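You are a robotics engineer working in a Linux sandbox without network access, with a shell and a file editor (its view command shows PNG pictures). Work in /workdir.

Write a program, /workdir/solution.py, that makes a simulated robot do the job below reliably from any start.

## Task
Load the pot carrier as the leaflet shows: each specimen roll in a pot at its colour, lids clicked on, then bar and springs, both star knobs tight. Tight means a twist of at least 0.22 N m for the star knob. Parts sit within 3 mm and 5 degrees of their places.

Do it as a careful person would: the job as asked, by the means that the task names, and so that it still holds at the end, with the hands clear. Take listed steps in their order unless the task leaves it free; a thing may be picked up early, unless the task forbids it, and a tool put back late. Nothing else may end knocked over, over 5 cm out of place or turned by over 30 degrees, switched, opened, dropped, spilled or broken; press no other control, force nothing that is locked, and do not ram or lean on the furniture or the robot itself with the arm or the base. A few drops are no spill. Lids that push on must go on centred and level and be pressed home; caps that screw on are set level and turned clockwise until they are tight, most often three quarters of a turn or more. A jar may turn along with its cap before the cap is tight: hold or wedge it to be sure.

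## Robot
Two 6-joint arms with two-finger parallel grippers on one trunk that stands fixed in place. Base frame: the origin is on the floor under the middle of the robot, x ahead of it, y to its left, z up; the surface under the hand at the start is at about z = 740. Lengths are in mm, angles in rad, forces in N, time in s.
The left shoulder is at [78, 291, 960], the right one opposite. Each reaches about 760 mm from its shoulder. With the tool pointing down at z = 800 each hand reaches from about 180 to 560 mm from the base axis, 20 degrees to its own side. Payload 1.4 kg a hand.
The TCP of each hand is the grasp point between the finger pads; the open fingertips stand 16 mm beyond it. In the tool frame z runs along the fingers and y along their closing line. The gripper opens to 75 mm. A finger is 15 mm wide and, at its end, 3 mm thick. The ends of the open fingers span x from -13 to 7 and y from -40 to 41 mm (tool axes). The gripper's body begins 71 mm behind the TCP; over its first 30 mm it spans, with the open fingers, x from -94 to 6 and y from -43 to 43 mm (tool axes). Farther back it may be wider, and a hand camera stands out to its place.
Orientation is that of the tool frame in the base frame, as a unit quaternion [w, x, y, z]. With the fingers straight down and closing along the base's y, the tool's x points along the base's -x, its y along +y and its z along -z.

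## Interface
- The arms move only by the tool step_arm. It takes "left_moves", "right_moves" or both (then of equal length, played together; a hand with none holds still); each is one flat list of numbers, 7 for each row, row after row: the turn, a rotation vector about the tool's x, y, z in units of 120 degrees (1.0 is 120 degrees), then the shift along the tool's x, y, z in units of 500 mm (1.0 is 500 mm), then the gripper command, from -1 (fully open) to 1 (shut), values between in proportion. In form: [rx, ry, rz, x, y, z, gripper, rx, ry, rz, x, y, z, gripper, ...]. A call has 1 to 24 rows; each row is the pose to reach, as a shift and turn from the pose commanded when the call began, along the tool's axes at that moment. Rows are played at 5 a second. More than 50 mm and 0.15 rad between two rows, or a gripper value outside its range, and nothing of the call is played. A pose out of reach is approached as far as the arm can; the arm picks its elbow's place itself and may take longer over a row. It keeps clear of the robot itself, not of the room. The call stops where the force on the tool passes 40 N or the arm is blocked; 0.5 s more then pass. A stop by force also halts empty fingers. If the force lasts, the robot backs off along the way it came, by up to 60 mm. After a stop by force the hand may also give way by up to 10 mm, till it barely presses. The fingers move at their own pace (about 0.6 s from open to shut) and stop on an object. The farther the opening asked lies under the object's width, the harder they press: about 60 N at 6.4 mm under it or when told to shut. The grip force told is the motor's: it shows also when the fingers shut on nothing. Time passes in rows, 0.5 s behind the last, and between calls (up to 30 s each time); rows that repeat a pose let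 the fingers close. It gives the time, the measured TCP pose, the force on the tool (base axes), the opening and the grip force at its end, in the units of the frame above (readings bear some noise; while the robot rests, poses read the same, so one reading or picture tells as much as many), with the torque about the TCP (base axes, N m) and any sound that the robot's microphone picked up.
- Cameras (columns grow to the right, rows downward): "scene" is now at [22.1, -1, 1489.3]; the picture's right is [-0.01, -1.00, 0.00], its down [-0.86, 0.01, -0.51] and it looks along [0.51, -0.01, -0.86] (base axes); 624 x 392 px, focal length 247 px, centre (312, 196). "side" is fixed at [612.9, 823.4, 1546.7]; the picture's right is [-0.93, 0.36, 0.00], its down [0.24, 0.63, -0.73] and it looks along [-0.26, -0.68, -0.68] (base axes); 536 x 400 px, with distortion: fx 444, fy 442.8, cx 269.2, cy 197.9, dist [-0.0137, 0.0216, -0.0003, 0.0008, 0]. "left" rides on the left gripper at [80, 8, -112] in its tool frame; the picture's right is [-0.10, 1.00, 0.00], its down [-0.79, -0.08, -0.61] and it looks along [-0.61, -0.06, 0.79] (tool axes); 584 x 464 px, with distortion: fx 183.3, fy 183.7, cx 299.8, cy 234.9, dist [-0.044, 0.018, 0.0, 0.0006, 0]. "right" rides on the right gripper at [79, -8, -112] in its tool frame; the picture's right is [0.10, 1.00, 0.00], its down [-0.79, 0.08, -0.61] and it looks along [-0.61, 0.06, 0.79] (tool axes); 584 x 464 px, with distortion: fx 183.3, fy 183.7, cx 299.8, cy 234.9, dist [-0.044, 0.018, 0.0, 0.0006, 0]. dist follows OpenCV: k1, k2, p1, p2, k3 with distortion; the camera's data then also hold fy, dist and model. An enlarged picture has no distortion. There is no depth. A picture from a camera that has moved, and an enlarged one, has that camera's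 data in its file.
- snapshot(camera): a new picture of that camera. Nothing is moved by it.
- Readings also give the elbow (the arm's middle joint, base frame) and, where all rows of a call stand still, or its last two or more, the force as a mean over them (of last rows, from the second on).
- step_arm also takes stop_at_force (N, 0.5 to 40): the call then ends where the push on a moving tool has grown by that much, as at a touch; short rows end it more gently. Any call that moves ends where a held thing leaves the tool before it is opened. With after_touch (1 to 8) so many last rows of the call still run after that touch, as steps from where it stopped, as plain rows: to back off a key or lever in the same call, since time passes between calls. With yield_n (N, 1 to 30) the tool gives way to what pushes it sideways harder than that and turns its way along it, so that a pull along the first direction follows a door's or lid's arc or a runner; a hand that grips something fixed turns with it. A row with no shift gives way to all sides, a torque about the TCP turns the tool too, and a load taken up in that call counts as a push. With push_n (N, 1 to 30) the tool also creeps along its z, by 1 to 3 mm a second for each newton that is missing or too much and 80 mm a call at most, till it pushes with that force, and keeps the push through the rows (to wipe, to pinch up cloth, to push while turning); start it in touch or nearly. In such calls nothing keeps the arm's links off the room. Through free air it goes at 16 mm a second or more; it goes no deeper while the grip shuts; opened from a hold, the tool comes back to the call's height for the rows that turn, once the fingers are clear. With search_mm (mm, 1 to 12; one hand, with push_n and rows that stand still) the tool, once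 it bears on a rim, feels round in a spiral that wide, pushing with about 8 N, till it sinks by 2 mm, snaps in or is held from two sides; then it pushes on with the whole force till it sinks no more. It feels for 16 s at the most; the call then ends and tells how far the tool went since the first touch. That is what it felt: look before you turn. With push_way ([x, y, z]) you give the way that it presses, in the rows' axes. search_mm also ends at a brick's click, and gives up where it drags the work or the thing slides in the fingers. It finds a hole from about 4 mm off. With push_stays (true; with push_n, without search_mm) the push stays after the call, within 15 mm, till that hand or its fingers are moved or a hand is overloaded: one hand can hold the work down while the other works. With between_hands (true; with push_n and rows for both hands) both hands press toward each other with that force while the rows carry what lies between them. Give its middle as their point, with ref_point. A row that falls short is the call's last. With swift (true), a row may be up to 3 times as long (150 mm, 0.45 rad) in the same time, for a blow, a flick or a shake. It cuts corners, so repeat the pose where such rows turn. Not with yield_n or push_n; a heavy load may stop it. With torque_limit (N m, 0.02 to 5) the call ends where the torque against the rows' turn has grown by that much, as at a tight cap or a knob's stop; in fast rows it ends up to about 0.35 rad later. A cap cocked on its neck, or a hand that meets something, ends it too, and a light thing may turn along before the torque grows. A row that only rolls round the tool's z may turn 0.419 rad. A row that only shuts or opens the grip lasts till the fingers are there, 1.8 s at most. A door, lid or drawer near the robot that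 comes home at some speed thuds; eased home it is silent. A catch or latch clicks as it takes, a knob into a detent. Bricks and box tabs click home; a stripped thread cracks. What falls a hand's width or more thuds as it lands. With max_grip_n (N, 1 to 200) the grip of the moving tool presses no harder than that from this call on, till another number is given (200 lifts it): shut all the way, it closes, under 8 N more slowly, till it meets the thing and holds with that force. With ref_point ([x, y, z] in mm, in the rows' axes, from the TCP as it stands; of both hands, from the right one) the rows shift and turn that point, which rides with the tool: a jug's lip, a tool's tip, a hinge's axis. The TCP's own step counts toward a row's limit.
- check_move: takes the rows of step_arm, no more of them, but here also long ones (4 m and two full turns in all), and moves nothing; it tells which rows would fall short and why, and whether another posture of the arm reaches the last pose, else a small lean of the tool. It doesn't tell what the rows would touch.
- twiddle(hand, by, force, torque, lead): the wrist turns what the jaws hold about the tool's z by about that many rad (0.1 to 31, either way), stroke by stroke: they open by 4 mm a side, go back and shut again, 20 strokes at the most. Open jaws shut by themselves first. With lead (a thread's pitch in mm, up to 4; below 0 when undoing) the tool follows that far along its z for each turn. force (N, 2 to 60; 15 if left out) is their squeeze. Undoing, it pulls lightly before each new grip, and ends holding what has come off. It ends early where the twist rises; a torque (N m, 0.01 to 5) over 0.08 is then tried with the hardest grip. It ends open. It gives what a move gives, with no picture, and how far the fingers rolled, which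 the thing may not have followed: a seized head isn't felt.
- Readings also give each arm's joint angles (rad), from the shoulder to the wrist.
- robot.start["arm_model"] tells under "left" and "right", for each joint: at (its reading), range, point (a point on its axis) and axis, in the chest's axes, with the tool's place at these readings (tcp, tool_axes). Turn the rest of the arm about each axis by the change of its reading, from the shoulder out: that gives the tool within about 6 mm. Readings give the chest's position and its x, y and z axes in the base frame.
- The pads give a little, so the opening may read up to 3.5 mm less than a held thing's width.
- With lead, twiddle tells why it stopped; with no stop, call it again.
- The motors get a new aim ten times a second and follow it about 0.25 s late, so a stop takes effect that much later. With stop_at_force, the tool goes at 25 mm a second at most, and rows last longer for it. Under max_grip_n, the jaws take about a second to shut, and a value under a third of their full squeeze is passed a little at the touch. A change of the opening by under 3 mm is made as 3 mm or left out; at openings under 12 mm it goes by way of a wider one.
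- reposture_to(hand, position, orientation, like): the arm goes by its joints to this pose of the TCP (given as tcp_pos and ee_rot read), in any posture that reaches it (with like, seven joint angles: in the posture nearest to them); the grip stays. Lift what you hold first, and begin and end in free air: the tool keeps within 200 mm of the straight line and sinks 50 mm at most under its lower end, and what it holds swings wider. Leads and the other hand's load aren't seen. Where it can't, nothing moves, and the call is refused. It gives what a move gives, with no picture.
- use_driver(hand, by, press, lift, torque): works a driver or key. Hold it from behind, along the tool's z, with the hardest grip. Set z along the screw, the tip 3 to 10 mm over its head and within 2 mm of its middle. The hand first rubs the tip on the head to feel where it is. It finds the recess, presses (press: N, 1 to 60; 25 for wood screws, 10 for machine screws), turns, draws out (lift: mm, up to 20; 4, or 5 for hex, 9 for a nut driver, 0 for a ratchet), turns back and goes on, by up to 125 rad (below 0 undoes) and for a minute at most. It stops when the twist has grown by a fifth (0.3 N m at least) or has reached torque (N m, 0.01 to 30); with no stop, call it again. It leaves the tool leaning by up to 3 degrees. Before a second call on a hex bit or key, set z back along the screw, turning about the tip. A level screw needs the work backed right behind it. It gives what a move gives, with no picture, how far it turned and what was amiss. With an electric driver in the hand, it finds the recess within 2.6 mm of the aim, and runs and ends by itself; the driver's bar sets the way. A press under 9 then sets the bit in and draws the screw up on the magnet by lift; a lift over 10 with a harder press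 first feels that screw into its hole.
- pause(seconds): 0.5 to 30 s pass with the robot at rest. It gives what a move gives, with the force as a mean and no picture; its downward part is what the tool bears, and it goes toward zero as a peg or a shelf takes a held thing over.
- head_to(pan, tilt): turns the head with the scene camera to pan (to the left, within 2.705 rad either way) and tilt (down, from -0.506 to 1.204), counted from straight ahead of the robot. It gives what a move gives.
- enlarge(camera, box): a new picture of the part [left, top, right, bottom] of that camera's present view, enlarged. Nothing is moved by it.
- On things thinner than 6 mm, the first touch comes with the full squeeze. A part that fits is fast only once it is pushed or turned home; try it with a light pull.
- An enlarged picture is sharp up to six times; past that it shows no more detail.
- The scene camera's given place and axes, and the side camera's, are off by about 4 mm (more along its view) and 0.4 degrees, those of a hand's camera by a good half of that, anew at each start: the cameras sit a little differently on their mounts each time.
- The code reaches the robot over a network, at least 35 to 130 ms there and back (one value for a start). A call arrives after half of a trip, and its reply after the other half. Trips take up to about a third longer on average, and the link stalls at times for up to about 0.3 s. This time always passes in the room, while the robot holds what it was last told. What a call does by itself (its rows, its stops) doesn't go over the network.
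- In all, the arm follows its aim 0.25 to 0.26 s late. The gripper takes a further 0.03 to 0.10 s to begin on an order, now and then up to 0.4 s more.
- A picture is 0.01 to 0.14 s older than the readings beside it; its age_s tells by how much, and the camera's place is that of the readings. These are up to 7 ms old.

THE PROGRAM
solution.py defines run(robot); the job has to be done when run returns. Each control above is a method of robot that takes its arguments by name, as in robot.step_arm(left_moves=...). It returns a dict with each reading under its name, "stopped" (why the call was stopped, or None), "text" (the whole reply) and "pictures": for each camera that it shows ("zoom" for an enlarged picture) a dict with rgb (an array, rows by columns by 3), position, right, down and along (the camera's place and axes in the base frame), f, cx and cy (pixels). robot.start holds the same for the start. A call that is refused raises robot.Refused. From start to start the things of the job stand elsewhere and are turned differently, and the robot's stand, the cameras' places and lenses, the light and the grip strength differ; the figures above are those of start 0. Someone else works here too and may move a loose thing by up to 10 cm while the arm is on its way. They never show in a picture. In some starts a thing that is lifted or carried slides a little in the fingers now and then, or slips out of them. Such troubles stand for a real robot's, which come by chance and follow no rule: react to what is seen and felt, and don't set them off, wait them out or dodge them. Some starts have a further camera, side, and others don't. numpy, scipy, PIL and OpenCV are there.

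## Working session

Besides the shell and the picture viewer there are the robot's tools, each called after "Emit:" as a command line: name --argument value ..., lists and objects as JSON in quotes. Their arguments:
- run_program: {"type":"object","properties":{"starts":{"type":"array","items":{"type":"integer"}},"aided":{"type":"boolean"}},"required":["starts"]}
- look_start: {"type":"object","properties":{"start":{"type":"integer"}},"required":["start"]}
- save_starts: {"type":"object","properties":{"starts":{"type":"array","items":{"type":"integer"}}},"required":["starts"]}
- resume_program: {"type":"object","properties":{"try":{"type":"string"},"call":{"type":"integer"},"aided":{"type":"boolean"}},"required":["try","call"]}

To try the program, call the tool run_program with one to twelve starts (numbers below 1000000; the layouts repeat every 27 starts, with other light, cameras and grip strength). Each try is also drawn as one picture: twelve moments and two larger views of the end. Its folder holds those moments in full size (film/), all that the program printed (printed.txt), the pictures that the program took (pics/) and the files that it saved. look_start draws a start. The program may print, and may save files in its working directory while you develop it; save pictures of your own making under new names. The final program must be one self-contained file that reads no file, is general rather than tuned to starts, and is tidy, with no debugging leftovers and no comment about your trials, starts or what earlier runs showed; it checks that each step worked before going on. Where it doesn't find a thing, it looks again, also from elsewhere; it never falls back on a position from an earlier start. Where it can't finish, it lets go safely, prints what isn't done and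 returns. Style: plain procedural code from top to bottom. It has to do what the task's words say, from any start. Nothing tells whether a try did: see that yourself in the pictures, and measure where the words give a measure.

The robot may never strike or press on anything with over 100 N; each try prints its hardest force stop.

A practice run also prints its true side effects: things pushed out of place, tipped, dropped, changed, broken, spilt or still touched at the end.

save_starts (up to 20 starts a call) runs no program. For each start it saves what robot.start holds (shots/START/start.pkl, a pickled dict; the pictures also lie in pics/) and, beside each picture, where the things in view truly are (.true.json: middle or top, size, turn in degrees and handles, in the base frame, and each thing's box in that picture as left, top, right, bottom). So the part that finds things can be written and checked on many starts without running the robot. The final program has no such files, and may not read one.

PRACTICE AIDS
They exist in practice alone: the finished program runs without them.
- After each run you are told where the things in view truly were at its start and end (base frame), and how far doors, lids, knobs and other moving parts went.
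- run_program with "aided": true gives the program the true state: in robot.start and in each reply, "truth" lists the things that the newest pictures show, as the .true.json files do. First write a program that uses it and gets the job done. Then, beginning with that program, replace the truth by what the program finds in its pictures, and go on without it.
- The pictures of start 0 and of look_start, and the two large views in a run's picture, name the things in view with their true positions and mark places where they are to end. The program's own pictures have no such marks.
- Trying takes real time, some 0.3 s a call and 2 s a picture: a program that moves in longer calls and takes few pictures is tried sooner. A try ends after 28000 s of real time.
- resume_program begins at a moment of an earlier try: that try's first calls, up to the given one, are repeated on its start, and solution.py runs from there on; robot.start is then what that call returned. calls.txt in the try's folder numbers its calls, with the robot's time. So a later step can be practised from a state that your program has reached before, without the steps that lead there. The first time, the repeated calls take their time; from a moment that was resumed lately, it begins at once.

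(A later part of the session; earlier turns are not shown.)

```bash
cd /workdir && cat src/h_handle.py src/i_job.py
```

```text
# ----------------------------------------------------------------------------
# Taking a part, setting it down, pressing and turning it
# ----------------------------------------------------------------------------

ASIDE = np.vstack([np.zeros((2, 3)), circle(1.2, 0, count=6)[[0, 3, 1, 4, 2, 5]], circle(2.3, 0, count=8)[[0, 4, 2, 6, 1, 5, 3, 7]]])
SLIDING = np.array([0.3, 0.05, 0.8, 0, 0.015, 0])  # how a part may shift in the fingers
TIGHT = 0.5  # N m as read, which leaves more than the 0.22 asked for after the joints' friction


def look_at(hand, name, *places):
    """Look at a part, and at further places, from a hand; returns whether the part is where it is believed to be."""
    radius, height = SIZE[things[name]["kind"]]
    ends = [apply(where(name), [0, 0, z]) for z in (0, height)]
    return shows(look(hand, [*ends, *places], 120 if name == "bar" else radius + 16)[name], 0.45)


def come_over(hand, name, tool_for, opening):
    """Bring the hand above a pose and then to it, looking at the part each time."""
    use(hand)
    arms[hand]["asked"] = opening
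    lowest = apply(tool_for(), hand_points(hand, opening))[:, 2].min()
    travel(hand, lifted(hand, tool_for(), max(TABLE + 100 - lowest, 25)))
    if things[name]["parent"] is None:
        loosen(name, ON_TABLE * 1.5)
    require(look_at(hand, name), f"the {name} is not where it was")
    slide(hand, tool_for(), 12)
    require(look_at(hand, name), f"the {name} is not where it was")


def take_hold(hand, name):
    """Note that a part now rides in a hand: midway between the pads, and square to them."""
    tool, kind = where(hand), things[name]["kind"]
    across = tool[:3, 1]
    along = unit(np.cross(across, UP))
    axes = np.array([along, across, np.cross(along, across)]).T
    pads = apply(tool, [0, 0, PAD])
    offset = axes.T @ (where(name)[:3, 3] - pads) * [1, 0, 1]
    things[name]["home"] = on_bench(where(name)[:3, 3], np.arctan2(along[1], along[0]))
    put(name, hand, inverse(tool) @ pose(axes, pads + axes @ offset),
        [0.6, 0.7 if kind == "knob" else 0.25, 0.6, 0.006, 0.015, 0.008 * (kind == "bar")])
    arms[hand]["load"] = GRIP[kind][3]


def holds(hand, name):
    return abs(arms[hand]["opening"] - 2 * SIZE[things[name]["kind"]][0] + 1.5) < 5


def open_hand(hand, opening):
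    """Stop bearing and pushing, then open."""
    arms[hand]["load"] = 0.0
    drive(hand, [arms[hand]["goal"]], free=False)
    set_grip(hand, opening)


def let_go(hand, name, parent, frame, sigmas):
    """Open the hand and draw it back, and note where the part is left."""
    require(holds(hand, name), f"the {name} slipped out of the hand")
    open_hand(hand, GRIP[things[name]["kind"]][1])
    put(name, parent, inverse(where(parent)) @ frame, sigmas)
    slide(hand, where(hand) @ shift(z=-BACK_OFF))


def pick(hand, name, tool_for):
    """Take a part off the bench."""
    kind = things[name]["kind"]
    come_over(hand, name, lambda: tool_for() @ shift(z=-BACK_OFF), GRIP[kind][1])
    settle(hand, tool_for() @ shift(z=-(16 if kind == "bar" else BACK_OFF)), 0.7 if kind == "bar" else 2.0)
    slide(hand, tool_for(), free=False)
    require(miss(hand, tool_for()) < 6 and look_at(hand, name), f"the fingers did not get round the {name}")
    if kind != "bar":
        settle(hand, tool_for(), 1.0)
    set_grip(hand, 0, max_grip_n=GRIP[kind][2])
    require(holds(hand, name), f"the fingers missed the {name}")
    take_hold(hand, name)
    slide(hand, shift(z=14) @ where(hand), 4)
    require(holds(hand, name), f"the {name} slipped out of the hand")


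def carrying(hand, name, frame):
    """The tool pose that puts the held part at a pose."""
    return frame @ inverse(where(name)) @ where(hand)


def yaw_prices(hand, name, place, rise):
    """Yaws at which a held round part could be set down at a place, and their prices."""
    offsets = np.radians(np.arange(-108, 109, 6))
    yaws = bearing(hand, place) + offsets
    tools = [carrying(hand, name, pose(turn(2, yaw), place)) for yaw in yaws]
    prices = grip_prices(hand, relief(), tools, GRIP[things[name]["kind"]][1], rise) + 0.25 * offsets**2
    if DEBUG: log('   yaw', round(np.degrees(offsets[prices.argmin()])), round(prices.min(), 2))
    require(np.isfinite(prices.min()), f"the {name} cannot be set down as it is held")
    return yaws, prices


def best_yaw(hand, name, place, rise):
    yaws, prices = yaw_prices(hand, name, place, rise)
    return yaws[prices.argmin()]


def look_at_held(hand, name, place):
    """See how a part lies in the fingers, and the place where it is to go."""
    for spread in (0.5, 4, 8):
        require(holds(hand, name), f"the {name} slipped out of the hand")
        loosen(name, spread * SLIDING)
        found = look_at(hand, name, place)
        if DEBUG: log('   in hand', spread, found, value(name)[:3], np.degrees(value(name)[3:]))
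        if found:
            break
    if name == "bar":
        for x in POST_X:
            look_from_head(apply(where("carrier"), [0.6 * x, -20, 110]), 110)


def line_up(hand, name, frame_for, height):
    """Hold a part at this height over its place, judged by looking at both."""
    for _ in range(3):
        settle(hand, carrying(hand, name, shift(z=height) @ frame_for()))
        look_at_held(hand, name, apply(frame_for(), [0, 0, height]))
        if miss(hand, carrying(hand, name, shift(z=height) @ frame_for())) < 1.5:
            break


def bring_over(hand, name, frame_for, height):
    """Carry a held part to this height over its place."""
    travel(hand, lifted(hand, carrying(hand, name, shift(z=height) @ frame_for()), 14))
    loosen(name, SLIDING)
    look_at_held(hand, name, apply(frame_for(), [0, 0, height]))


def insert(hand, name, frame_for, rim, push=1.5):
    """Bring a held part over its place and lower it past a rim of this height; where it catches, try a little aside."""
    over = lambda: where(name)[2, 3] - frame_for()[2, 3]
    bring_over(hand, name, frame_for, rim + 4)
    for number, aside in enumerate(ASIDE):
        if number % 4 == 0 or number == 1:
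            line_up(hand, name, frame_for, rim + 4)
        require(holds(hand, name), f"the {name} slipped out of the hand")
        tool = shift(*aside) @ carrying(hand, name, frame_for())
        settle(hand, shift(z=rim + 4) @ tool, 0.6)
        slide(hand, shift(z=rim - 7) @ tool, 3, free=False)
        if DEBUG: log('   peck', number, rim, (where(name) - frame_for())[:3, 3])
        if over() < rim - 2.5:
            slide(hand, tool, 4, free=False)
            drive(hand, [arms[hand]["goal"]], free=False, push=push)
            if DEBUG: log('   down', (where(name) - frame_for())[:3, 3])
            if over() < min(4.0, rim / 2):
                return
        slide(hand, shift(z=rim + 4) @ tool, 4, free=False)
    raise RuntimeError(f"the {name} does not go in")


def set_down(hand, name, frame):
    """Stand a held part on the bench."""
    bring_over(hand, name, lambda: frame, 6)
    settle(hand, carrying(hand, name, shift(z=6) @ frame), 1.5)
    slide(hand, carrying(hand, name, shift(z=-1) @ frame), 3, free=False)
    drive(hand, [arms[hand]["goal"]], free=False, push=1)
    let_go(hand, name, None, on_bench(where(name)[:3, 3], np.arctan2(frame[1, 0], frame[0, 0])), ON_TABLE * 1.5 + [0, 0, 0, 0, 0, 0.01 * (name == "bar")])
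    require(look_at(hand, name), f"the {name} is not where it was set down")


def press_home(hand, snaps):
    """Push down harder and harder; returns whether more than this number of snaps have now been heard."""
    push = 0
    while push < 33 and link["snaps"] == snaps:
        push += 3
        if drive(hand, [arms[hand]["goal"]], free=False, push=push)["stopped"]:
            push = 0
            break
        if DEBUG: log('   push', push, link['reply'][hand + '_wrist_force'], (forward(hand, arms[hand]['q']) - forward(hand, arms[hand]['goal']))[:3, 3])
    for lighter in range(push - 8, -8, -8):
        drive(hand, [arms[hand]["goal"]], free=False, push=max(lighter, 0))
    return link["snaps"] > snaps


def touch(hand, name, tool):
    """Put the shut fingertips on a part, at a pose given for where the part is now believed to be."""
    offset = tool[:3, 3] - where(name)[:3, 3]
    tool_for = lambda height: pose(tool[:3, :3], where(name)[:3, 3] + offset + height * UP)
    come_over(hand, name, lambda: tool_for(12), 0)
    settle(hand, tool_for(5), 1.2)
    slide(hand, tool_for(-1), 3, free=False)
    drive(hand, [arms[hand]["goal"]], free=False, push=2)


def lift_off(hand):
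    """Stop pushing and raise the hand a little."""
    drive(hand, [arms[hand]["goal"]], free=False)
    slide(hand, shift(z=25) @ where(hand))


def drag(name, hand, tool, way):
    """Draw a lid over the bench with the fingertips."""
    touch(hand, name, tool)
    slide(hand, shift(*way) @ where(hand), 5, free=False, push=3)
    lift_off(hand)
    put(name, None, shift(*0.9 * way) @ where(name), ON_TABLE * 8)
    require(look_at(hand, name), f"the {name} did not come along")


def turn_clockwise(hand, tool_at, yaw, last):
    """Turn a gripped knob from one yaw to another, in short steps once it resists; returns whether it is tight."""
    step, twists = 0.12, [0, 0]
    while yaw > last and min(twists[-2:]) < TIGHT:
        yaws = np.linspace(yaw, max(yaw - step, last), int(np.ceil(step / 0.125)) + 1)[1:]
        reply = follow(hand, [tool_at(stage) for stage in yaws], free=False, push=1.5)
        require(not reply["stopped"], "the hand was stopped while turning a knob")
        yaw, twists = yaws[-1], [*twists, reply[hand + "_moment"][2]]
        step = 0.3 if twists[-1] < 0.17 else 0.07 if twists[-1] < TIGHT else 0.01
    if DEBUG: log('   twists', np.array(twists[2:]), arms[hand]['opening'], exerted(hand))
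    return min(twists[-2:]) >= TIGHT
# ----------------------------------------------------------------------------
# The job, step by step as on the leaflet; x tells the place along the carrier
# ----------------------------------------------------------------------------

ROLL_RELEASE = 38.0  # height of a roll over the pot's foot when the fingers are near the rim
MOST_TURNS = 12
TRIES_PER_STEP = 5

loaded = {}  # the part at each (kind, x)
fastened = set()  # the places of lids that have clicked and of knobs that are tight


def loose(kind):
    return [name for name in things if things[name]["kind"] == kind and things[name]["parent"] is None]


def easiest(names):
    """Of several like parts, the one that is easiest to take."""
    def price(name):
        kind = things[name]["kind"]
        return min(grips_at(relief(name), kind, where(name)[:3, 3] + GRIP[kind][0] * UP, 12).values(), default=(np.inf,))[0]
    return min(names, key=price)


def fetch(names, goal, rise):
    """Take one of these round parts in a way that suits its goal, moving it first if need be; returns hand and part."""
    name = easiest(names)
    kind = things[name]["kind"]
    for _ in range(5):
        price, hand, lean, yaw, stop = plan_carry(name, goal, rise)
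        if DEBUG: log('fetch', name, where(name)[:2, 3], round(price, 2), hand, lean, yaw and round(np.degrees(yaw - bearing(hand, where(name)[:3, 3]))), stop)
        dragging = kind == "lid" and price > 4 and plan_drag(name)
        if dragging:
            drag(name, *dragging)
            continue
        require(np.isfinite(price), f"the {name} is out of reach")
        pick(hand, name, lambda: pinch(where(name)[:3, 3] + GRIP[kind][0] * UP, yaw, np.radians(lean)))
        if stop is None:
            return hand, name
        set_down(hand, name, on_bench(stop, best_yaw(hand, name, stop, 12)))
    raise RuntimeError(f"the {name} cannot be brought to its place")


def seat(parent, point, yaw):
    """An upright pose at a point of another part."""
    return pose(turn(2, yaw), apply(where(parent), point))


def lose(name):
    """Note that a part has got away; it is first looked for under where it was."""
    put(name, None, on_bench(where(name)[:3, 3]), ON_TABLE * 5)
    things[name]["shapes"] = shapes_of(things[name]["kind"], things[name]["colours"])


def confirm(hand, name, place):
    """Count a part as loaded once the hand's camera, or else the head's, shows it in its place."""
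    found = look_at(hand, name)
    if not found:
        park(hand)
        found = shows(look_from_head(where(name)[:3, 3], 80)[1][name], 0.45)
    if DEBUG: log('placed', name, found, value(name)[:3], np.degrees(value(name)[3:]), link['reply']['time_s'])
    if not found:
        lose(name)
    require(found, f"the {name} is not in its place")
    loaded[place] = name


def put_in(names, parent, point, rim, push=1.5):
    """Fetch a round part and lower it past a rim to a point of another; returns the hand, the part and its yaw."""
    hand, name = fetch(names, apply(where(parent), point), rim + 4)
    yaw = best_yaw(hand, name, apply(where(parent), point), rim + 4)
    insert(hand, name, lambda: seat(parent, point, yaw), rim, push)
    return hand, name, yaw


def load_pot(x):
    point = [x, 0, PLATE_TOP]
    hand, name, yaw = put_in(loose("pot"), "carrier", point, RING_TOP - PLATE_TOP)
    let_go(hand, name, "carrier", seat("carrier", point, yaw), ON_TABLE * 0.6)
    confirm(hand, name, ("pot", x))


def load_roll(x):
    """Lower the roll of the label's colour into a pot until the fingers are at its rim, and let it settle."""
    pot, colour = loaded["pot", x], things["carrier"]["colours"][RING_X.index(x)]
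    hand, name, yaw = put_in([colour + " roll"], pot, [0, 0, ROLL_RELEASE], SIZE["pot"][1] - ROLL_RELEASE, push=0)
    let_go(hand, name, pot, seat(pot, [0, 0, ROLL_SEAT], yaw), ON_TABLE * 2)
    things[name]["shapes"] = []
    if DEBUG: log('placed', name, link['reply']['time_s'])
    loaded["roll", x] = name


def check_rolls():
    """Look into the pots from the head; a roll that does not show in its pot is looked for and loaded again."""
    for hand in SIDE:
        park(hand)
    view = look_from_head(apply(where("carrier"), [0, 0, 90]), 150)[0]
    for x, colour in zip(RING_X, things["carrier"]["colours"]):
        mouth = apply(where(loaded["pot", x]), np.vstack([circle(radius, SIZE["pot"][1]) for radius in (3, 7, 11)]))
        pixels = to_pixels(view, apply(inverse(camera_frame(view)[0]), mouth))
        strength = np.percentile(sample_at(channel(view, colour), pixels), 75)
        if DEBUG: log('   in pot', colour, [round(float(np.percentile(sample_at(channel(view, c), pixels), 75)), 2) for c in COLOURS])
        if strength < 0.05:
            lose(loaded.pop(("roll", x)))
    require(all(("roll", x) in loaded for x in RING_X), "a roll is not in its pot")


def load_lid(x):
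    pot, point = loaded["pot", x], [0, 0, LID_SEAT + 2]
    if not any(kind == "lid" for kind, _ in loaded):
        check_rolls()
    snaps = link["snaps"]
    hand, name, yaw = put_in(loose("lid"), pot, point, SIZE["pot"][1] - point[2])
    clicked = press_home(hand, snaps)
    let_go(hand, name, pot, seat(pot, [0, 0, LID_SEAT], yaw), [0.5, 0.5, 2, 0.02, 0.02, 0])
    things[pot]["shapes"] = things[pot]["shapes"][-1:]
    confirm(hand, name, ("lid", x))
    if clicked:
        fastened.add(("lid", x))


def press_lid(x):
    """Press a lid that lies on its pot with the shut fingertips, in the posture that spares the wrist most."""
    name = loaded["lid", x]
    options = touch_options(relief(name), apply(where(name), [0, 0, SIZE["lid"][1]]))
    require(options, f"the {name} is out of reach")
    _, hand, tool = min(options, key=lambda option: option[0] + 20 * np.abs(levers(option[1], joints_for(*option[1:]))[3:5, 2]).max())
    snaps = link["snaps"]
    touch(hand, name, tool)
    if press_home(hand, snaps):
        fastened.add(("lid", x))
    lift_off(hand)
    require(("lid", x) in fastened, f"the {name} does not click")


def load_bar(x):
    hand, flip, lean, cant = plan_bar()
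    pick(hand, "bar", lambda: bar_grip(flip, lean))
    insert(hand, "bar", lambda: over_posts(BAR_SEAT, cant, flip), POST_TOP - BAR_SEAT)
    let_go(hand, "bar", "carrier", over_posts(BAR_SEAT, 0, 0), [0.6, 0.6, 1, 0.01, 0.003, 0.003])
    confirm(hand, "bar", ("bar", x))


def load_spring(x):
    point = [x, 0, SPRING_SEAT]
    hand, name, yaw = put_in(loose("spring"), "carrier", point, POST_TOP - SPRING_SEAT)
    let_go(hand, name, "carrier", seat("carrier", point, yaw), [1, 1, 1, 0, 0, 0])
    confirm(hand, name, ("spring", x))


def load_knob(x):
    """Set a knob on its post and start it on the thread."""
    point, rim = [x, 0, THREAD_START], POST_TOP - THREAD_START
    hand, name = fetch(loose("knob"), apply(where("carrier"), point), rim + 4)
    yaws, prices = yaw_prices(hand, name, apply(where("carrier"), point), rim + 4)
    last, first = yaws[easy_run(prices, prices.min() + 1.2)[0]], yaws[easy_run(prices, prices.min() + 0.3)[1]]
    insert(hand, name, lambda: seat("carrier", point, first), rim)
    turn_clockwise(hand, lambda yaw: carrying(hand, name, seat("carrier", point, yaw)), first, last)
    let_go(hand, name, "carrier", seat("carrier", point, 0), [0.4, 0.4, 2, 0, 0, 0])
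    confirm(hand, name, ("knob", x))


def tighten_knob(x):
    """Turn a knob down stroke by stroke, until it resists and has come down on its spring."""
    name = loaded["knob", x]
    hand, lean, last, first = plan_strokes(name)
    tool_at = lambda yaw: pinch(where(name)[:3, 3] + GRIP["knob"][0] * UP, yaw, lean)
    come_over(hand, name, lambda: tool_at(first) @ shift(z=-BACK_OFF), GRIP["knob"][1])
    tight = False
    for _ in range(int(MOST_TURNS * 2 * np.pi / max(first - last, 0.5))):
        settle(hand, tool_at(first), 1.0)
        set_grip(hand, 0, max_grip_n=GRIP["knob"][2])
        require(holds(hand, name), f"the fingers missed the {name}")
        tight = turn_clockwise(hand, tool_at, first, last)
        if DEBUG: tight and overtighten(hand, tool_at, last, x)
        open_hand(hand, GRIP["knob"][1])
        if tight:
            break
        follow(hand, [tool_at(yaw) for yaw in np.linspace(last, first, int((first - last) / 0.12) + 2)])
        loosen(name, [0.1, 0.1, 0.6, 0, 0, 0])
        require(look_at(hand, name), f"the {name} is not on its post")
        if DEBUG: log('   knob height', round(where(name)[2, 3] - TABLE, 2))
    slide(hand, where(hand) @ shift(z=-BACK_OFF))
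    loosen(name, [0.1, 0.1, 0.6, 0, 0, 0])
    look_at(hand, name)
    if DEBUG: log('tightened', name, tight, round(where(name)[2, 3] - TABLE, 2), link['reply']['time_s'])
    require(tight and where(name)[2, 3] - TABLE < KNOB_SEAT + 2.5, f"the {name} does not come down tight")
    fastened.add(("knob", x))


def steps_left():
    """What remains to be done, in order: the function for each step, its place and what it is about."""
    steps = []
    for kind, places, load, fasten in (("pot", RING_X[::-1], load_pot, None), ("roll", RING_X, load_roll, None),
                                       ("lid", RING_X, load_lid, press_lid), ("bar", [0], load_bar, None),
                                       ("spring", POST_X, load_spring, None), ("knob", POST_X, load_knob, tighten_knob)):
        for number, x in enumerate(places, 1):
            if (kind, x) not in loaded:
                steps.append((load, x, f"{kind} {number} of {len(places)} is not loaded"))
            if fasten and (kind, x) not in fastened:
                steps.append((fasten, x, f"{kind} {number} of {len(places)} is not fastened"))
    return steps


def free_hands():
    """Put back what a hand still carries, note what it has lost, and let go of anything else."""
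    for hand in SIDE:
        for name in [name for name in things if things[name]["parent"] == hand]:
            if holds(hand, name):
                lift_off(hand)
                set_down(hand, name, things[name]["home"])
            else:
                arms[hand]["load"] = 0.0
                lose(name)
        if arms[hand]["asked"] == 0 and arms[hand]["opening"] > 5:
            open_hand(hand, min(arms[hand]["opening"] + 14, WIDEST))


def run(robot):
    connect(robot)
    loaded.clear()
    fastened.clear()
    mishaps, unsure = [], True
    while steps_left() and mishaps.count(steps_left()[0]) < TRIES_PER_STEP:
        step, x, _ = steps_left()[0]
        try:
            if unsure:
                free_hands()
                survey()
                unsure = False
            step(x)
            if DEBUG: checkpoint(step.__name__ + str(int(x)))
        except (RuntimeError, robot.Refused) as trouble:
            print("Mishap:", trouble)
            if DEBUG: log('MISHAP', trouble, link['reply']['time_s'], COUNT)
            mishaps.append(steps_left()[0])
            unsure = True
    try:
        free_hands()
        for hand in SIDE:
            park(hand)
        if DEBUG: 'carrier' in things and look_from_head(where("carrier")[:3, 3] + 80 * UP, 200)
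    except (RuntimeError, robot.Refused) as trouble:
        print("Could not clear the hands:", trouble)
    print("Not done: " + "; ".join(step[2] for step in steps_left()) if steps_left() else "The carrier is loaded.")
```

```bash
cd /workdir && cat dev/debug.py dev/lib.py dev/det2.py dev/cand.py dev/feat.py build.py dev/plantest.py dev/lay2.py
```

```text
import sys, zlib, pickle, time, copy, traceback
np.set_printoptions(precision=2, suppress=True, linewidth=200)
DEBUG = True
LOGF = open('log.txt', 'w', buffering=1)
JOINTF = open('joints.txt', 'w', buffering=1)
COUNT = {'call': 0, 'pic': 0}
def log(*a): print(*a, file=LOGF)
def trace(hand, n, options, reply):
    COUNT['call'] += 1
    a = arms[hand]; qa = solve_joints(hand, a['aim'])
    if qa is not None: print(COUNT['call'] + COUNT['pic'], reply['time_s'], SIDE[hand], n, a['load'], *np.round(np.degrees(np.r_[qa, a['read'], a['goal'], a['sag']]), 3), *np.round(a['way'], 2), sys._getframe(3).f_code.co_name, sys._getframe(min(5, len(traceback.extract_stack()) - 1)).f_code.co_name, file=JOINTF)
    extra = [l for l in reply['text'].split('\n') if not l.startswith(('time_s', 'left_', 'right_', 'chest', 'head', 'left joints', 'right joints', 'stops so far', 'stopped in'))]
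    if extra or options or reply['stopped']:
        log('   call', COUNT['call'] + COUNT['pic'], 't', reply['time_s'], hand, n, options, 'F', reply[hand + '_wrist_force'], 'M', reply[hand + '_moment'], 'w', reply[hand + '_gripper_width'], reply[hand + '_gripper_force'], reply['stopped'], extra)
def record(view):
    COUNT['pic'] += 1
    view['number'] = COUNT['pic']
    state = dict(belief=belief, arms=arms, things={n: {k: v for k, v in t.items()} for n, t in things.items()}, cams=HAND_CAMERA,
                 view={k: v for k, v in view.items() if k not in ('rgb', 'channels')}, jpg=cv2.imencode('.png', np.clip(view['rgb'] * 128, 0, 255).astype(np.uint8))[1])
    state['belief'] = {**belief, 'cov': belief['cov'].astype(np.float32)}
    if KEEP: pickle.dump(state, open('v%03d.pkl' % COUNT['pic'], 'wb'))
def show(view, text=''):
    im = np.clip(view['rgb'] * 150, 0, 255).astype(np.uint8)
    for l in view.get('lines', []):
        for p, g in zip(l['pixels'], l['good']): cv2.circle(im, tuple(int(x) for x in p * 8), 7, (0, 255, 0) if g else (255, 0, 255), -1, cv2.LINE_AA, 3)
    cv2.putText(im, f"{view['number']} {text}", (4, 16), 0, .55, (255, 255, 0), 2)
    cv2.imwrite('f%03d.jpg' % view['number'], im[..., ::-1], [cv2.IMWRITE_JPEG_QUALITY, 88])
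KEEP = True
VERBOSE = False
def checkpoint(tag):
    pickle.dump(dict(loaded=loaded, fastened=fastened, belief=belief, arms=arms, things=things, cams=HAND_CAMERA, room={'z': zlib.compress(pickle.dumps(room), 1)}, snaps=link['snaps'], count=COUNT, reply={k: v for k, v in link['reply'].items() if k != 'pictures'}), open(f'cp_{tag}.pkl', 'wb'))
def restore(robot, path):
    S = pickle.load(open(path, 'rb'))
    belief.update(S['belief']); arms.update(S['arms']); things.update(S['things']); HAND_CAMERA.update(S['cams']); room.update(pickle.loads(zlib.decompress(S['room']['z']))); loaded.update(S['loaded']); fastened.update(S['fastened'])
    link.update(robot=robot, reply=S['reply'], snaps=S['snaps'])
def exerted(hand):
    """Force and torque that the pads exert, told from how far the joints are held off their aims."""
    arm = arms[hand]
    aim = solve_joints(hand, arm["aim"])
    torques = STIFFNESS * ((arm["q"] if aim is None else aim) - arm["q"] - arm["sag"] - LAG * arm["way"])
    weights = 1 / (STIFFNESS * LAG)
    return np.linalg.lstsq(np.vstack([levers(hand, arm["q"]) * weights[:, None], np.diag([0.1, 0.1, 0.1, 8, 8, 0.5])]),
                           np.r_[torques * weights, np.zeros(6)])[0]

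def overtighten(hand, tool_at, last, x):
    if not OVERTIGHTEN or x < 0: return
    T = where(hand); yaw = np.arctan2(-T[0, 1], T[1, 1]) - 0.05
    for k in range(30):
        yaw -= 0.05
        reply = follow(hand, [tool_at(yaw)], free=False, push=1.5)
        log('   over', k, reply[hand + '_moment'], exerted(hand), reply['stopped'])
        if reply['stopped'] or reply[hand + '_moment'][2] > 1.0: break
OVERTIGHTEN = False
import glob,pickle,sys,time,os
sys.path.insert(0,'/workdir/dev')
for _f in sorted(glob.glob('/workdir/src/[a-z]_*.py')): exec(compile(open(_f).read(),_f,'exec'))
from mont import mont
np.set_printoptions(precision=2,suppress=True,linewidth=170)
def readpose(r,h):
    w,x,y,z=r[h+'_ee_rot'];return pose(Rotation.from_quat([x,y,z,w]).as_matrix(),r[h+'_tcp_pos'])
def set_arms(r):
    for h in SIDE:
        q=solve_joints(h,readpose(r,h));a=arms.setdefault(h,{'load':0.,'q':q+1})
        if np.abs(q-a['q']).max()>.004: set_slot((h,'play'),PLAY);a['dir']=np.sign(q-a['q']);a['q']=q
        a['opening']=r[h+'_gripper_width']
def draw(view,scale=1,mask=False):
    im=np.clip(view['rgb']*150,0,255).astype(np.uint8)
    if mask and 'mask' in view: im[...,2]=np.where(view['mask']>0,im[...,2]//2+100,im[...,2])
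    im=cv2.resize(im,None,fx=scale,fy=scale,interpolation=cv2.INTER_CUBIC)
    for l in view.get('lines',[]):
        for p,g in zip(l['pixels'],l['good']): cv2.circle(im,tuple(int(x) for x in ((p+.5)*scale-.5)*8),8,(0,255,0) if g else (255,0,255),-1,cv2.LINE_AA,3)
    return im
def kind_of(n):
    n=n.split()[-1]
    return n
def add_truth(th,sig=2.):
    for k,t in enumerate(th):
        kind=kind_of(t['name']);col=(t['name'].split()[0],) if kind=='roll' else ()
        s=ON_TABLE*sig
        if kind=='bar': s[5]=.02
        add_thing(f'{kind}{k}',kind,pose(turn(2,np.radians(t['yaw'])),[*t['centre'][:2],TABLE]),s,col)
def hand_cams(A):
    for h in SIDE:
        ls=[l for l in A if l['cam']==h and not l['zoom']]
        HAND_CAMERA[h]=inverse(readpose(ls[0]['read'],h))@make_view(h,ls[0]['pic'])['pose'] if ls else pose(rotation_of([-.533,-.483,1.415]),[79,-8,-112])

def set_pic(l):
    set_arms(l['read'])
    v=make_view(l['cam'],l['pic'])
    if l['cam'] in SIDE: arms[l['cam']]['q']=solve_joints(l['cam'],v['pose']@inverse(HAND_CAMERA[l['cam']]))
    return v
DEBUG=False

def log(*a): print(*a)
ORDER=[('carrier','carrier',()),('bar','bar',())]+[(f'pot{k}','pot',()) for k in range(4)]+[(f'lid{k}','lid',()) for k in range(4)]+[(c,'roll',(c,)) for c in COLOURS]+[(f'spring{k}','spring',()) for k in range(2)]+[(f'knob{k}','knob',()) for k in range(2)]
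VERBOSE=False
def replay(run,n):
    d=sorted(glob.glob(f'/workdir/runs/{run}*'))[0]
    S=pickle.load(open(f'{d}/v{n:03d}.pkl','rb'))
    belief.clear();belief.update(S['belief']);belief['cov']=belief['cov'].astype(float)
    arms.clear();arms.update(S['arms']);things.clear();things.update(S['things']);HAND_CAMERA.update(S['cams'])
    v=S['view'];v['rgb']=cv2.imdecode(S['jpg'],1).astype(np.float32)/128;v['channels']={};v['number']=n
    return v
from cand import *
import lib
lib.DEBUG=lib.VERBOSE=len(sys.argv)>2
ORDER=[('carrier','carrier',()),('bar','bar',())]+[(c,'roll',(c,)) for c in COLOURS]+[(f'lid{k}','lid',()) for k in range(4)]+[(f'pot{k}','pot',()) for k in range(4)]+[(f'spring{k}','spring',()) for k in range(2)]+[(f'knob{k}','knob',()) for k in range(2)]
for s in eval(sys.argv[1]):
    V=views_of(s);t=time.time();out=[];room.clear()
    for n,k,c in ORDER:
        if not search(V,n,k,c): out.append(n+' MISSING');continue
        p=where(n)[:2,3]
        if k=='carrier': continue
        d=min(np.linalg.norm(p-t['centre'][:2]) for t in truth(s) if kind_of(t['name'])==k)
        if d>14: out.append(f'{n} {d:.0f} {p.round()}')
    fr=min(apply(inverse(where('carrier')),where(n)[:3,3])[1] for n in things)
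    print(s,round(time.time()-t),'front',round(fr),' '.join(out),flush=True)
# rank candidates per kind on recorded surveys, with features
from lib import *
from lay2 import truth
def first_views(run,first=1):
    V=[replay(run,n) for n in range(first,first+7)]
    for h in SIDE: arms[h].setdefault('read',arms[h]['q'])
    start_belief()
    for v in V: v.pop('mask',None)
    return V
def old_views(s):
    A=pickle.load(open(f'/workdir/runs/008_start{s}/log.pkl','rb'));arms.clear()
    for h in SIDE: arms[h]={'load':0.,'q':solve_joints(h,readpose(A[0]['read'],h)),'opening':75}
    hand_cams(A);start_belief()
    return [make_view('scene',l['pic']) for l in A[:7]]
def views_of(s): return old_views(s) if s in(30,32,34,38,45,50) else first_views(os.path.basename(sorted(glob.glob(f'/workdir/runs/*_start{s}'))[-1]))
from cand import *
import json
rows=[]
for s in eval(sys.argv[1]):
    V=views_of(s);room.clear();search(V,'carrier','carrier');search(V,'bar','bar');TH=truth(s)
    before=belief['mean'].copy(),belief['cov'].copy()
    for kind,c in [('roll',(c,)) for c in COLOURS]+[(k,()) for k in('lid','pot','spring','knob')]:
        add_thing('x',kind,np.eye(4),c);before=belief['mean'].copy(),belief['cov'].copy();C=[]
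        for place in spots(V,things['x']['shapes'][0]['channel'],*SPOT[kind],.03,where('carrier')[:3,3],800)[:40]:
            for v in best_views(V,[*place,TABLE+20]):
                put('x',None,resting(kind,place),np.zeros(6))
                if stands_free('x'): C.append(slide_to_fit(v,'x'))
        C.sort(key=lambda e:-e[0]);done=[]
        for sc,f in C:
            if sc<.35 or any(np.linalg.norm(f[:2,3]-d)<15 for d in done): continue
            done.append(f[:2,3]);put('x',None,f,np.zeros(6));sh,ev=try_guess(V,'x');p=where('x')[:2,3]
            pl=0;tex=0
            for v in best_views(V,middle_of('x'))[:1]:
                for l in v['lines'][:1]:
                    px=l['pixels']+l['normals']*(3+6*v['focal'][0]/l['depth'].mean());pl=(sample_at(channel(v,'busy'),px)<.22).mean()
                top=to_pixels(v,apply(inverse(camera_frame(v)[0])@where('x'),np.vstack([circle(r,SIZE[kind][1]) for r in(4,7)])));tex=np.median(sample_at(1-channel(v,'dark'),top))
            T=[t for t in TH if kind_of(t['name'])==kind and (kind!='roll' or t['name'].startswith(c[0]))]
            d=min(np.linalg.norm(p-t['centre'][:2]) for t in T)
            q=apply(inverse(where('carrier')),where('x')[:3,3])
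            rows.append((kind+(c[0][0] if c else ''),s,d<14,sc,sh,pl,ev,tex,q[0],q[1]))
            belief['mean'],belief['cov']=before[0].copy(),before[1].copy()
        del things['x']
pickle.dump(rows,open(sys.argv[2],'wb'))
#!/usr/bin/env python3
"""build.py final | debug [extra.py ...]"""
import glob, sys, re
parts = [open(f).read().strip('\n') for f in sorted(glob.glob('/workdir/src/[a-z]_*.py'))]
if sys.argv[1] == 'final':
    text = '\n\n\n'.join(parts) + '\n'
    text = ''.join(l for l in text.splitlines(True) if not l.strip().startswith('if DEBUG:'))
    assert 'DEBUG' not in text
else:
    text = '\n\n\n'.join(parts + [open('/workdir/dev/debug.py').read()] + [open(f).read() for f in sys.argv[2:]]) + '\n'
compile(text, 'solution.py', 'exec')
open('/workdir/solution.py', 'w').write(text)
print(len(text.splitlines()), 'lines')
from lib import *
from lay2 import truth
import json
C=json.load(open('/workdir/dev/carriers.json'))
def setup(s):
    start_belief()
    for h in SIDE: arms[h]={'load':0.,'q':np.array([2.1*SIDE[h],0,.1,-.1,0,0]),'opening':75.}
    x,y,a=C[str(s)];F=on_bench([x,y],a)
    add_thing('carrier','carrier',F,np.zeros(6),COLOURS);add_truth(truth(s))
    L=apply(inverse(F),np.dstack([BENCH,np.zeros(BENCH.shape[:2])]))
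    note_clutter((((np.abs(L[...,0])<190)&(L[...,1]>150)&(L[...,1]<260))*250).astype(np.uint8))
    return F
if __name__=='__main__':
  for s in eval(sys.argv[1]):
    F=setup(s);t=time.time();out=[]
    for kind,z,rise in(('pot',12,25),('roll',61,15),('lid',82,18),('spring',112,40),('knob',132,20)):
        if kind=='spring':
            for b in [n for n in things if n.startswith('bar')]: put(b,None,F@shift(z=98),np.zeros(6))
        xs=RING_X[::-1] if kind in('pot','roll','lid') else POST_X
        left=[n for n in things if things[n]['kind']==kind]
        for x in xs:
            if not left: break
            if kind=='roll':
                n=[n for n in left if things[n]['colours'][0]==COLOURS[RING_X.index(x)]]
                if not n: continue
                n=n[0];z=95
            else: n=min(left,key=lambda n:min(grips_at(relief(n),kind,where(n)[:3,3]+GRIP[kind][0]*UP,12).values(),default=(np.inf,))[0])
            left.remove(n);goal=apply(F,[x,0,z])
            p,h,lean,yaw,stop=plan_carry(n,goal,rise)
            out.append(f"{kind[0]}:{p:.1f}{h and h[0].upper()}{lean}{'*' if stop is not None else ''}")
            put(n,None,pose(position=goal if kind!='roll' else apply(F,[x,0,14])),np.zeros(6))
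    print(s,round(time.time()-t),' '.join(out),flush=True)
import json,glob,pickle,numpy as np,cv2
def truth(s):
    th={}
    for f in glob.glob(f'/workdir/shots/{s%27}/pics/*.true.json'):
        for t in json.load(open(f))['things']:
            th[(t['name'],tuple(t['centre']))]=t
    return list(th.values())
if __name__=='__main__':
  ims=[]
  col={'small':(90,90,90),'red':(0,0,255),'yellow':(0,200,255),'green':(0,160,0),'blue':(255,0,0),'test':(160,160,0),'star':(0,0,0)}
  for s in range(27):
    im=np.full((240,380,3),255,np.uint8)
    P=lambda x,y:(int(210-y/4),int(225-x/4))
    for sy in (300,-300):
        cv2.circle(im,P(60,sy),3,(0,0,0),-1)
        for r in (500,600,700): cv2.circle(im,P(60,sy),r//4,(215,215,215),1)
    rs=[]
    for t in truth(s):
        x,y,z=t['centre']; n=t['name'].split()[0]
        if t['name']=='clamp bar':
            a=np.radians(t['yaw']); cv2.line(im,P(x+182*np.cos(a),y+182*np.sin(a)),P(x-182*np.cos(a),y-182*np.sin(a)),(0,80,255),6)
        else:
            cv2.circle(im,P(x,y),int(t['size'][0]/8),col.get(n,(0,140,200)),-1)
        rs.append((int(min(np.hypot(x-60,y-300),np.hypot(x-60,y+300))),t['name'].split()[-1]))
    rs.sort()
    T=truth(s)
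    gaps=sorted((round(np.hypot(*(np.array(a['centre'][:2])-b['centre'][:2]))-a['size'][0]/2-b['size'][0]/2),a['name'].split()[-1],b['name'].split()[-1]) for i,a in enumerate(T) for b in T[:i] if 'bar' not in a['name']+b['name'])
    print(s,rs[:2],rs[-3:],gaps[:2])
    cv2.putText(im,str(s),(5,20),0,.7,(0,0,255),2); cv2.rectangle(im,(0,0),(379,239),(0,0,0),1)
    ims.append(im)
  ims+= [ims[0]*0]*3
  cv2.imwrite('/workdir/m.png',np.vstack([np.hstack(ims[i:i+5]) for i in range(0,30,5)]))
```

View /workdir/start0/pics/000_scene.png

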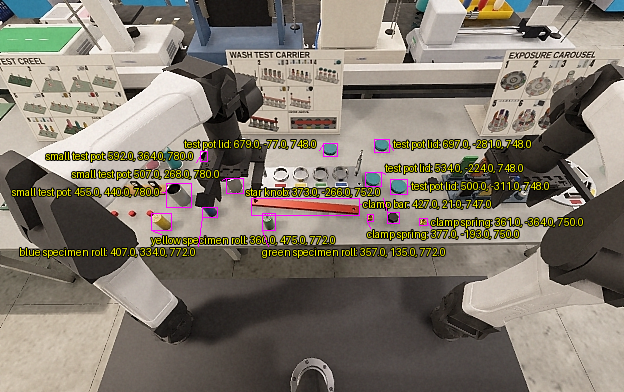

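```bash
cd /workdir && ls runs | tail -30; ls runs/016_start101 | head -30; cat dev/fv.py dev/rv.py dev/mont.py dev/runstat.py dev/plan2.py
```

```text
004_start3
005_start3
006_start3
007_start2
008_start30
008_start32
008_start34
008_start38
008_start45
008_start50
009_start2
009_start30
010_start2
011_start4
012_start15
013_start15
014_start3
015_start15
016_start100
016_start101
016_start102
016_start103
016_start104
016_start105
016_start106
016_start107
016_start108
016_start109
016_start110
016_start111
calls.txt
f001.jpg
f008.jpg
f015.jpg
f022.jpg
f029.jpg
f036.jpg
f043.jpg
f050.jpg
f057.jpg
f064.jpg
f071.jpg
f078.jpg
f085.jpg
f092.jpg
f099.jpg
f106.jpg
f113.jpg
f120.jpg
f127.jpg
f134.jpg
f141.jpg
f148.jpg
f155.jpg
f162.jpg
f169.jpg
f177.jpg
film
film.png
log.txt
# fv.py "016_start103:148,149 016_start111:19" cols scale
import sys,glob,cv2
sys.path.insert(0,'/workdir/dev')
from mont import mont
ims=[]
for spec in sys.argv[1].split():
    r,ns=spec.split(':')
    d=sorted(glob.glob(f'/workdir/runs/*{r}'))[-1]
    ims+=[cv2.imread(f'{d}/f{n:03d}.jpg') for n in eval(ns+',' if not ns.startswith('r') else ns)]
mont([i for i in ims if i is not None],int(sys.argv[2]) if len(sys.argv)>2 else 3,rgb=False,scale=float(sys.argv[3]) if len(sys.argv)>3 else .75)
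# rv.py "016_start103:148,149" cols scale : raw recorded views
from lib import *
ims=[]
for spec in sys.argv[1].split():
    r,ns=spec.split(':');d=os.path.basename(sorted(glob.glob(f'/workdir/runs/*{r}'))[-1])
    for n in eval(ns+',' if not ns.startswith('r') else ns):
        v=replay(d,n);im=draw({k:v[k] for k in('rgb',)});cv2.putText(im,str(n),(4,16),0,.55,(255,255,0),2);ims.append(im)
mont(ims,int(sys.argv[2]),scale=float(sys.argv[3]))
import cv2,numpy as np
def mont(ims,cols,name='/workdir/m.png',scale=1.,rgb=True):
    ims=[cv2.resize(i,None,fx=scale,fy=scale,interpolation=cv2.INTER_AREA if scale<1 else cv2.INTER_CUBIC) if scale!=1 else i for i in ims]
    H=max(i.shape[0] for i in ims);W=max(i.shape[1] for i in ims)
    rows=(len(ims)+cols-1)//cols
    out=np.zeros((rows*H,cols*W,3),np.uint8)
    for k,i in enumerate(ims):
        if i.ndim==2: i=np.dstack([i]*3)
        out[k//cols*H:k//cols*H+i.shape[0],k%cols*W:k%cols*W+i.shape[1]]=i
    cv2.imwrite(name,out[...,::-1] if rgb else out)
import sys,glob,re,collections,numpy as np
for d in sorted(glob.glob(f'/workdir/runs/{sys.argv[1]}*')):
    try: L=open(d+'/log.txt').read().split('\n')
    except OSError: continue
    st=[(int(l.split()[1]),float(l.split()[2])) for l in L if l.startswith('   settle')]
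    pk=[];n=0
    for l in L:
        if l.startswith('   peck'): n+=1
        if l.startswith('placed'): pk.append(l.split()[1][0]+str(n) if 'roll' not in l else 'r'+str(n));n=0
    if st: print(d[-8:],'settle n',len(st),'att %.1f'%np.mean([s[0] for s in st]),'fail',sum(s[0]==6 for s in st),'>1.5:',sum(s[1]>1.5 and s[0]==6 for s in st),' '.join(pk),'mish',sum(l.startswith('MISHAP') for l in L),[l.split()[2] for l in L if l.startswith('checkpoint')][-1:])
from plantest import *
import lib
for s in eval(sys.argv[1]):
    F=setup(s);t=time.time()
    b=[n for n in things if n.startswith('bar')]
    if not b: continue
    T=where(b[0]);del things[b[0]];add_thing('bar','bar',T,np.zeros(6))
    for k,n in enumerate([n for n in things if n.startswith('pot')]): put(n,None,F@shift(RING_X[k],0,12),np.zeros(6))
    for n in [n for n in things if n.startswith('roll')]: del things[n]
    for k,n in enumerate([n for n in things if n.startswith('lid')]): put(n,None,F@shift(RING_X[k],0,83),np.zeros(6))
    print(s,F[:2,3].round(),(inverse(F)@T)[:2,3].round(),end=' ');lib.DEBUG=True;plan_bar();lib.DEBUG=False
```

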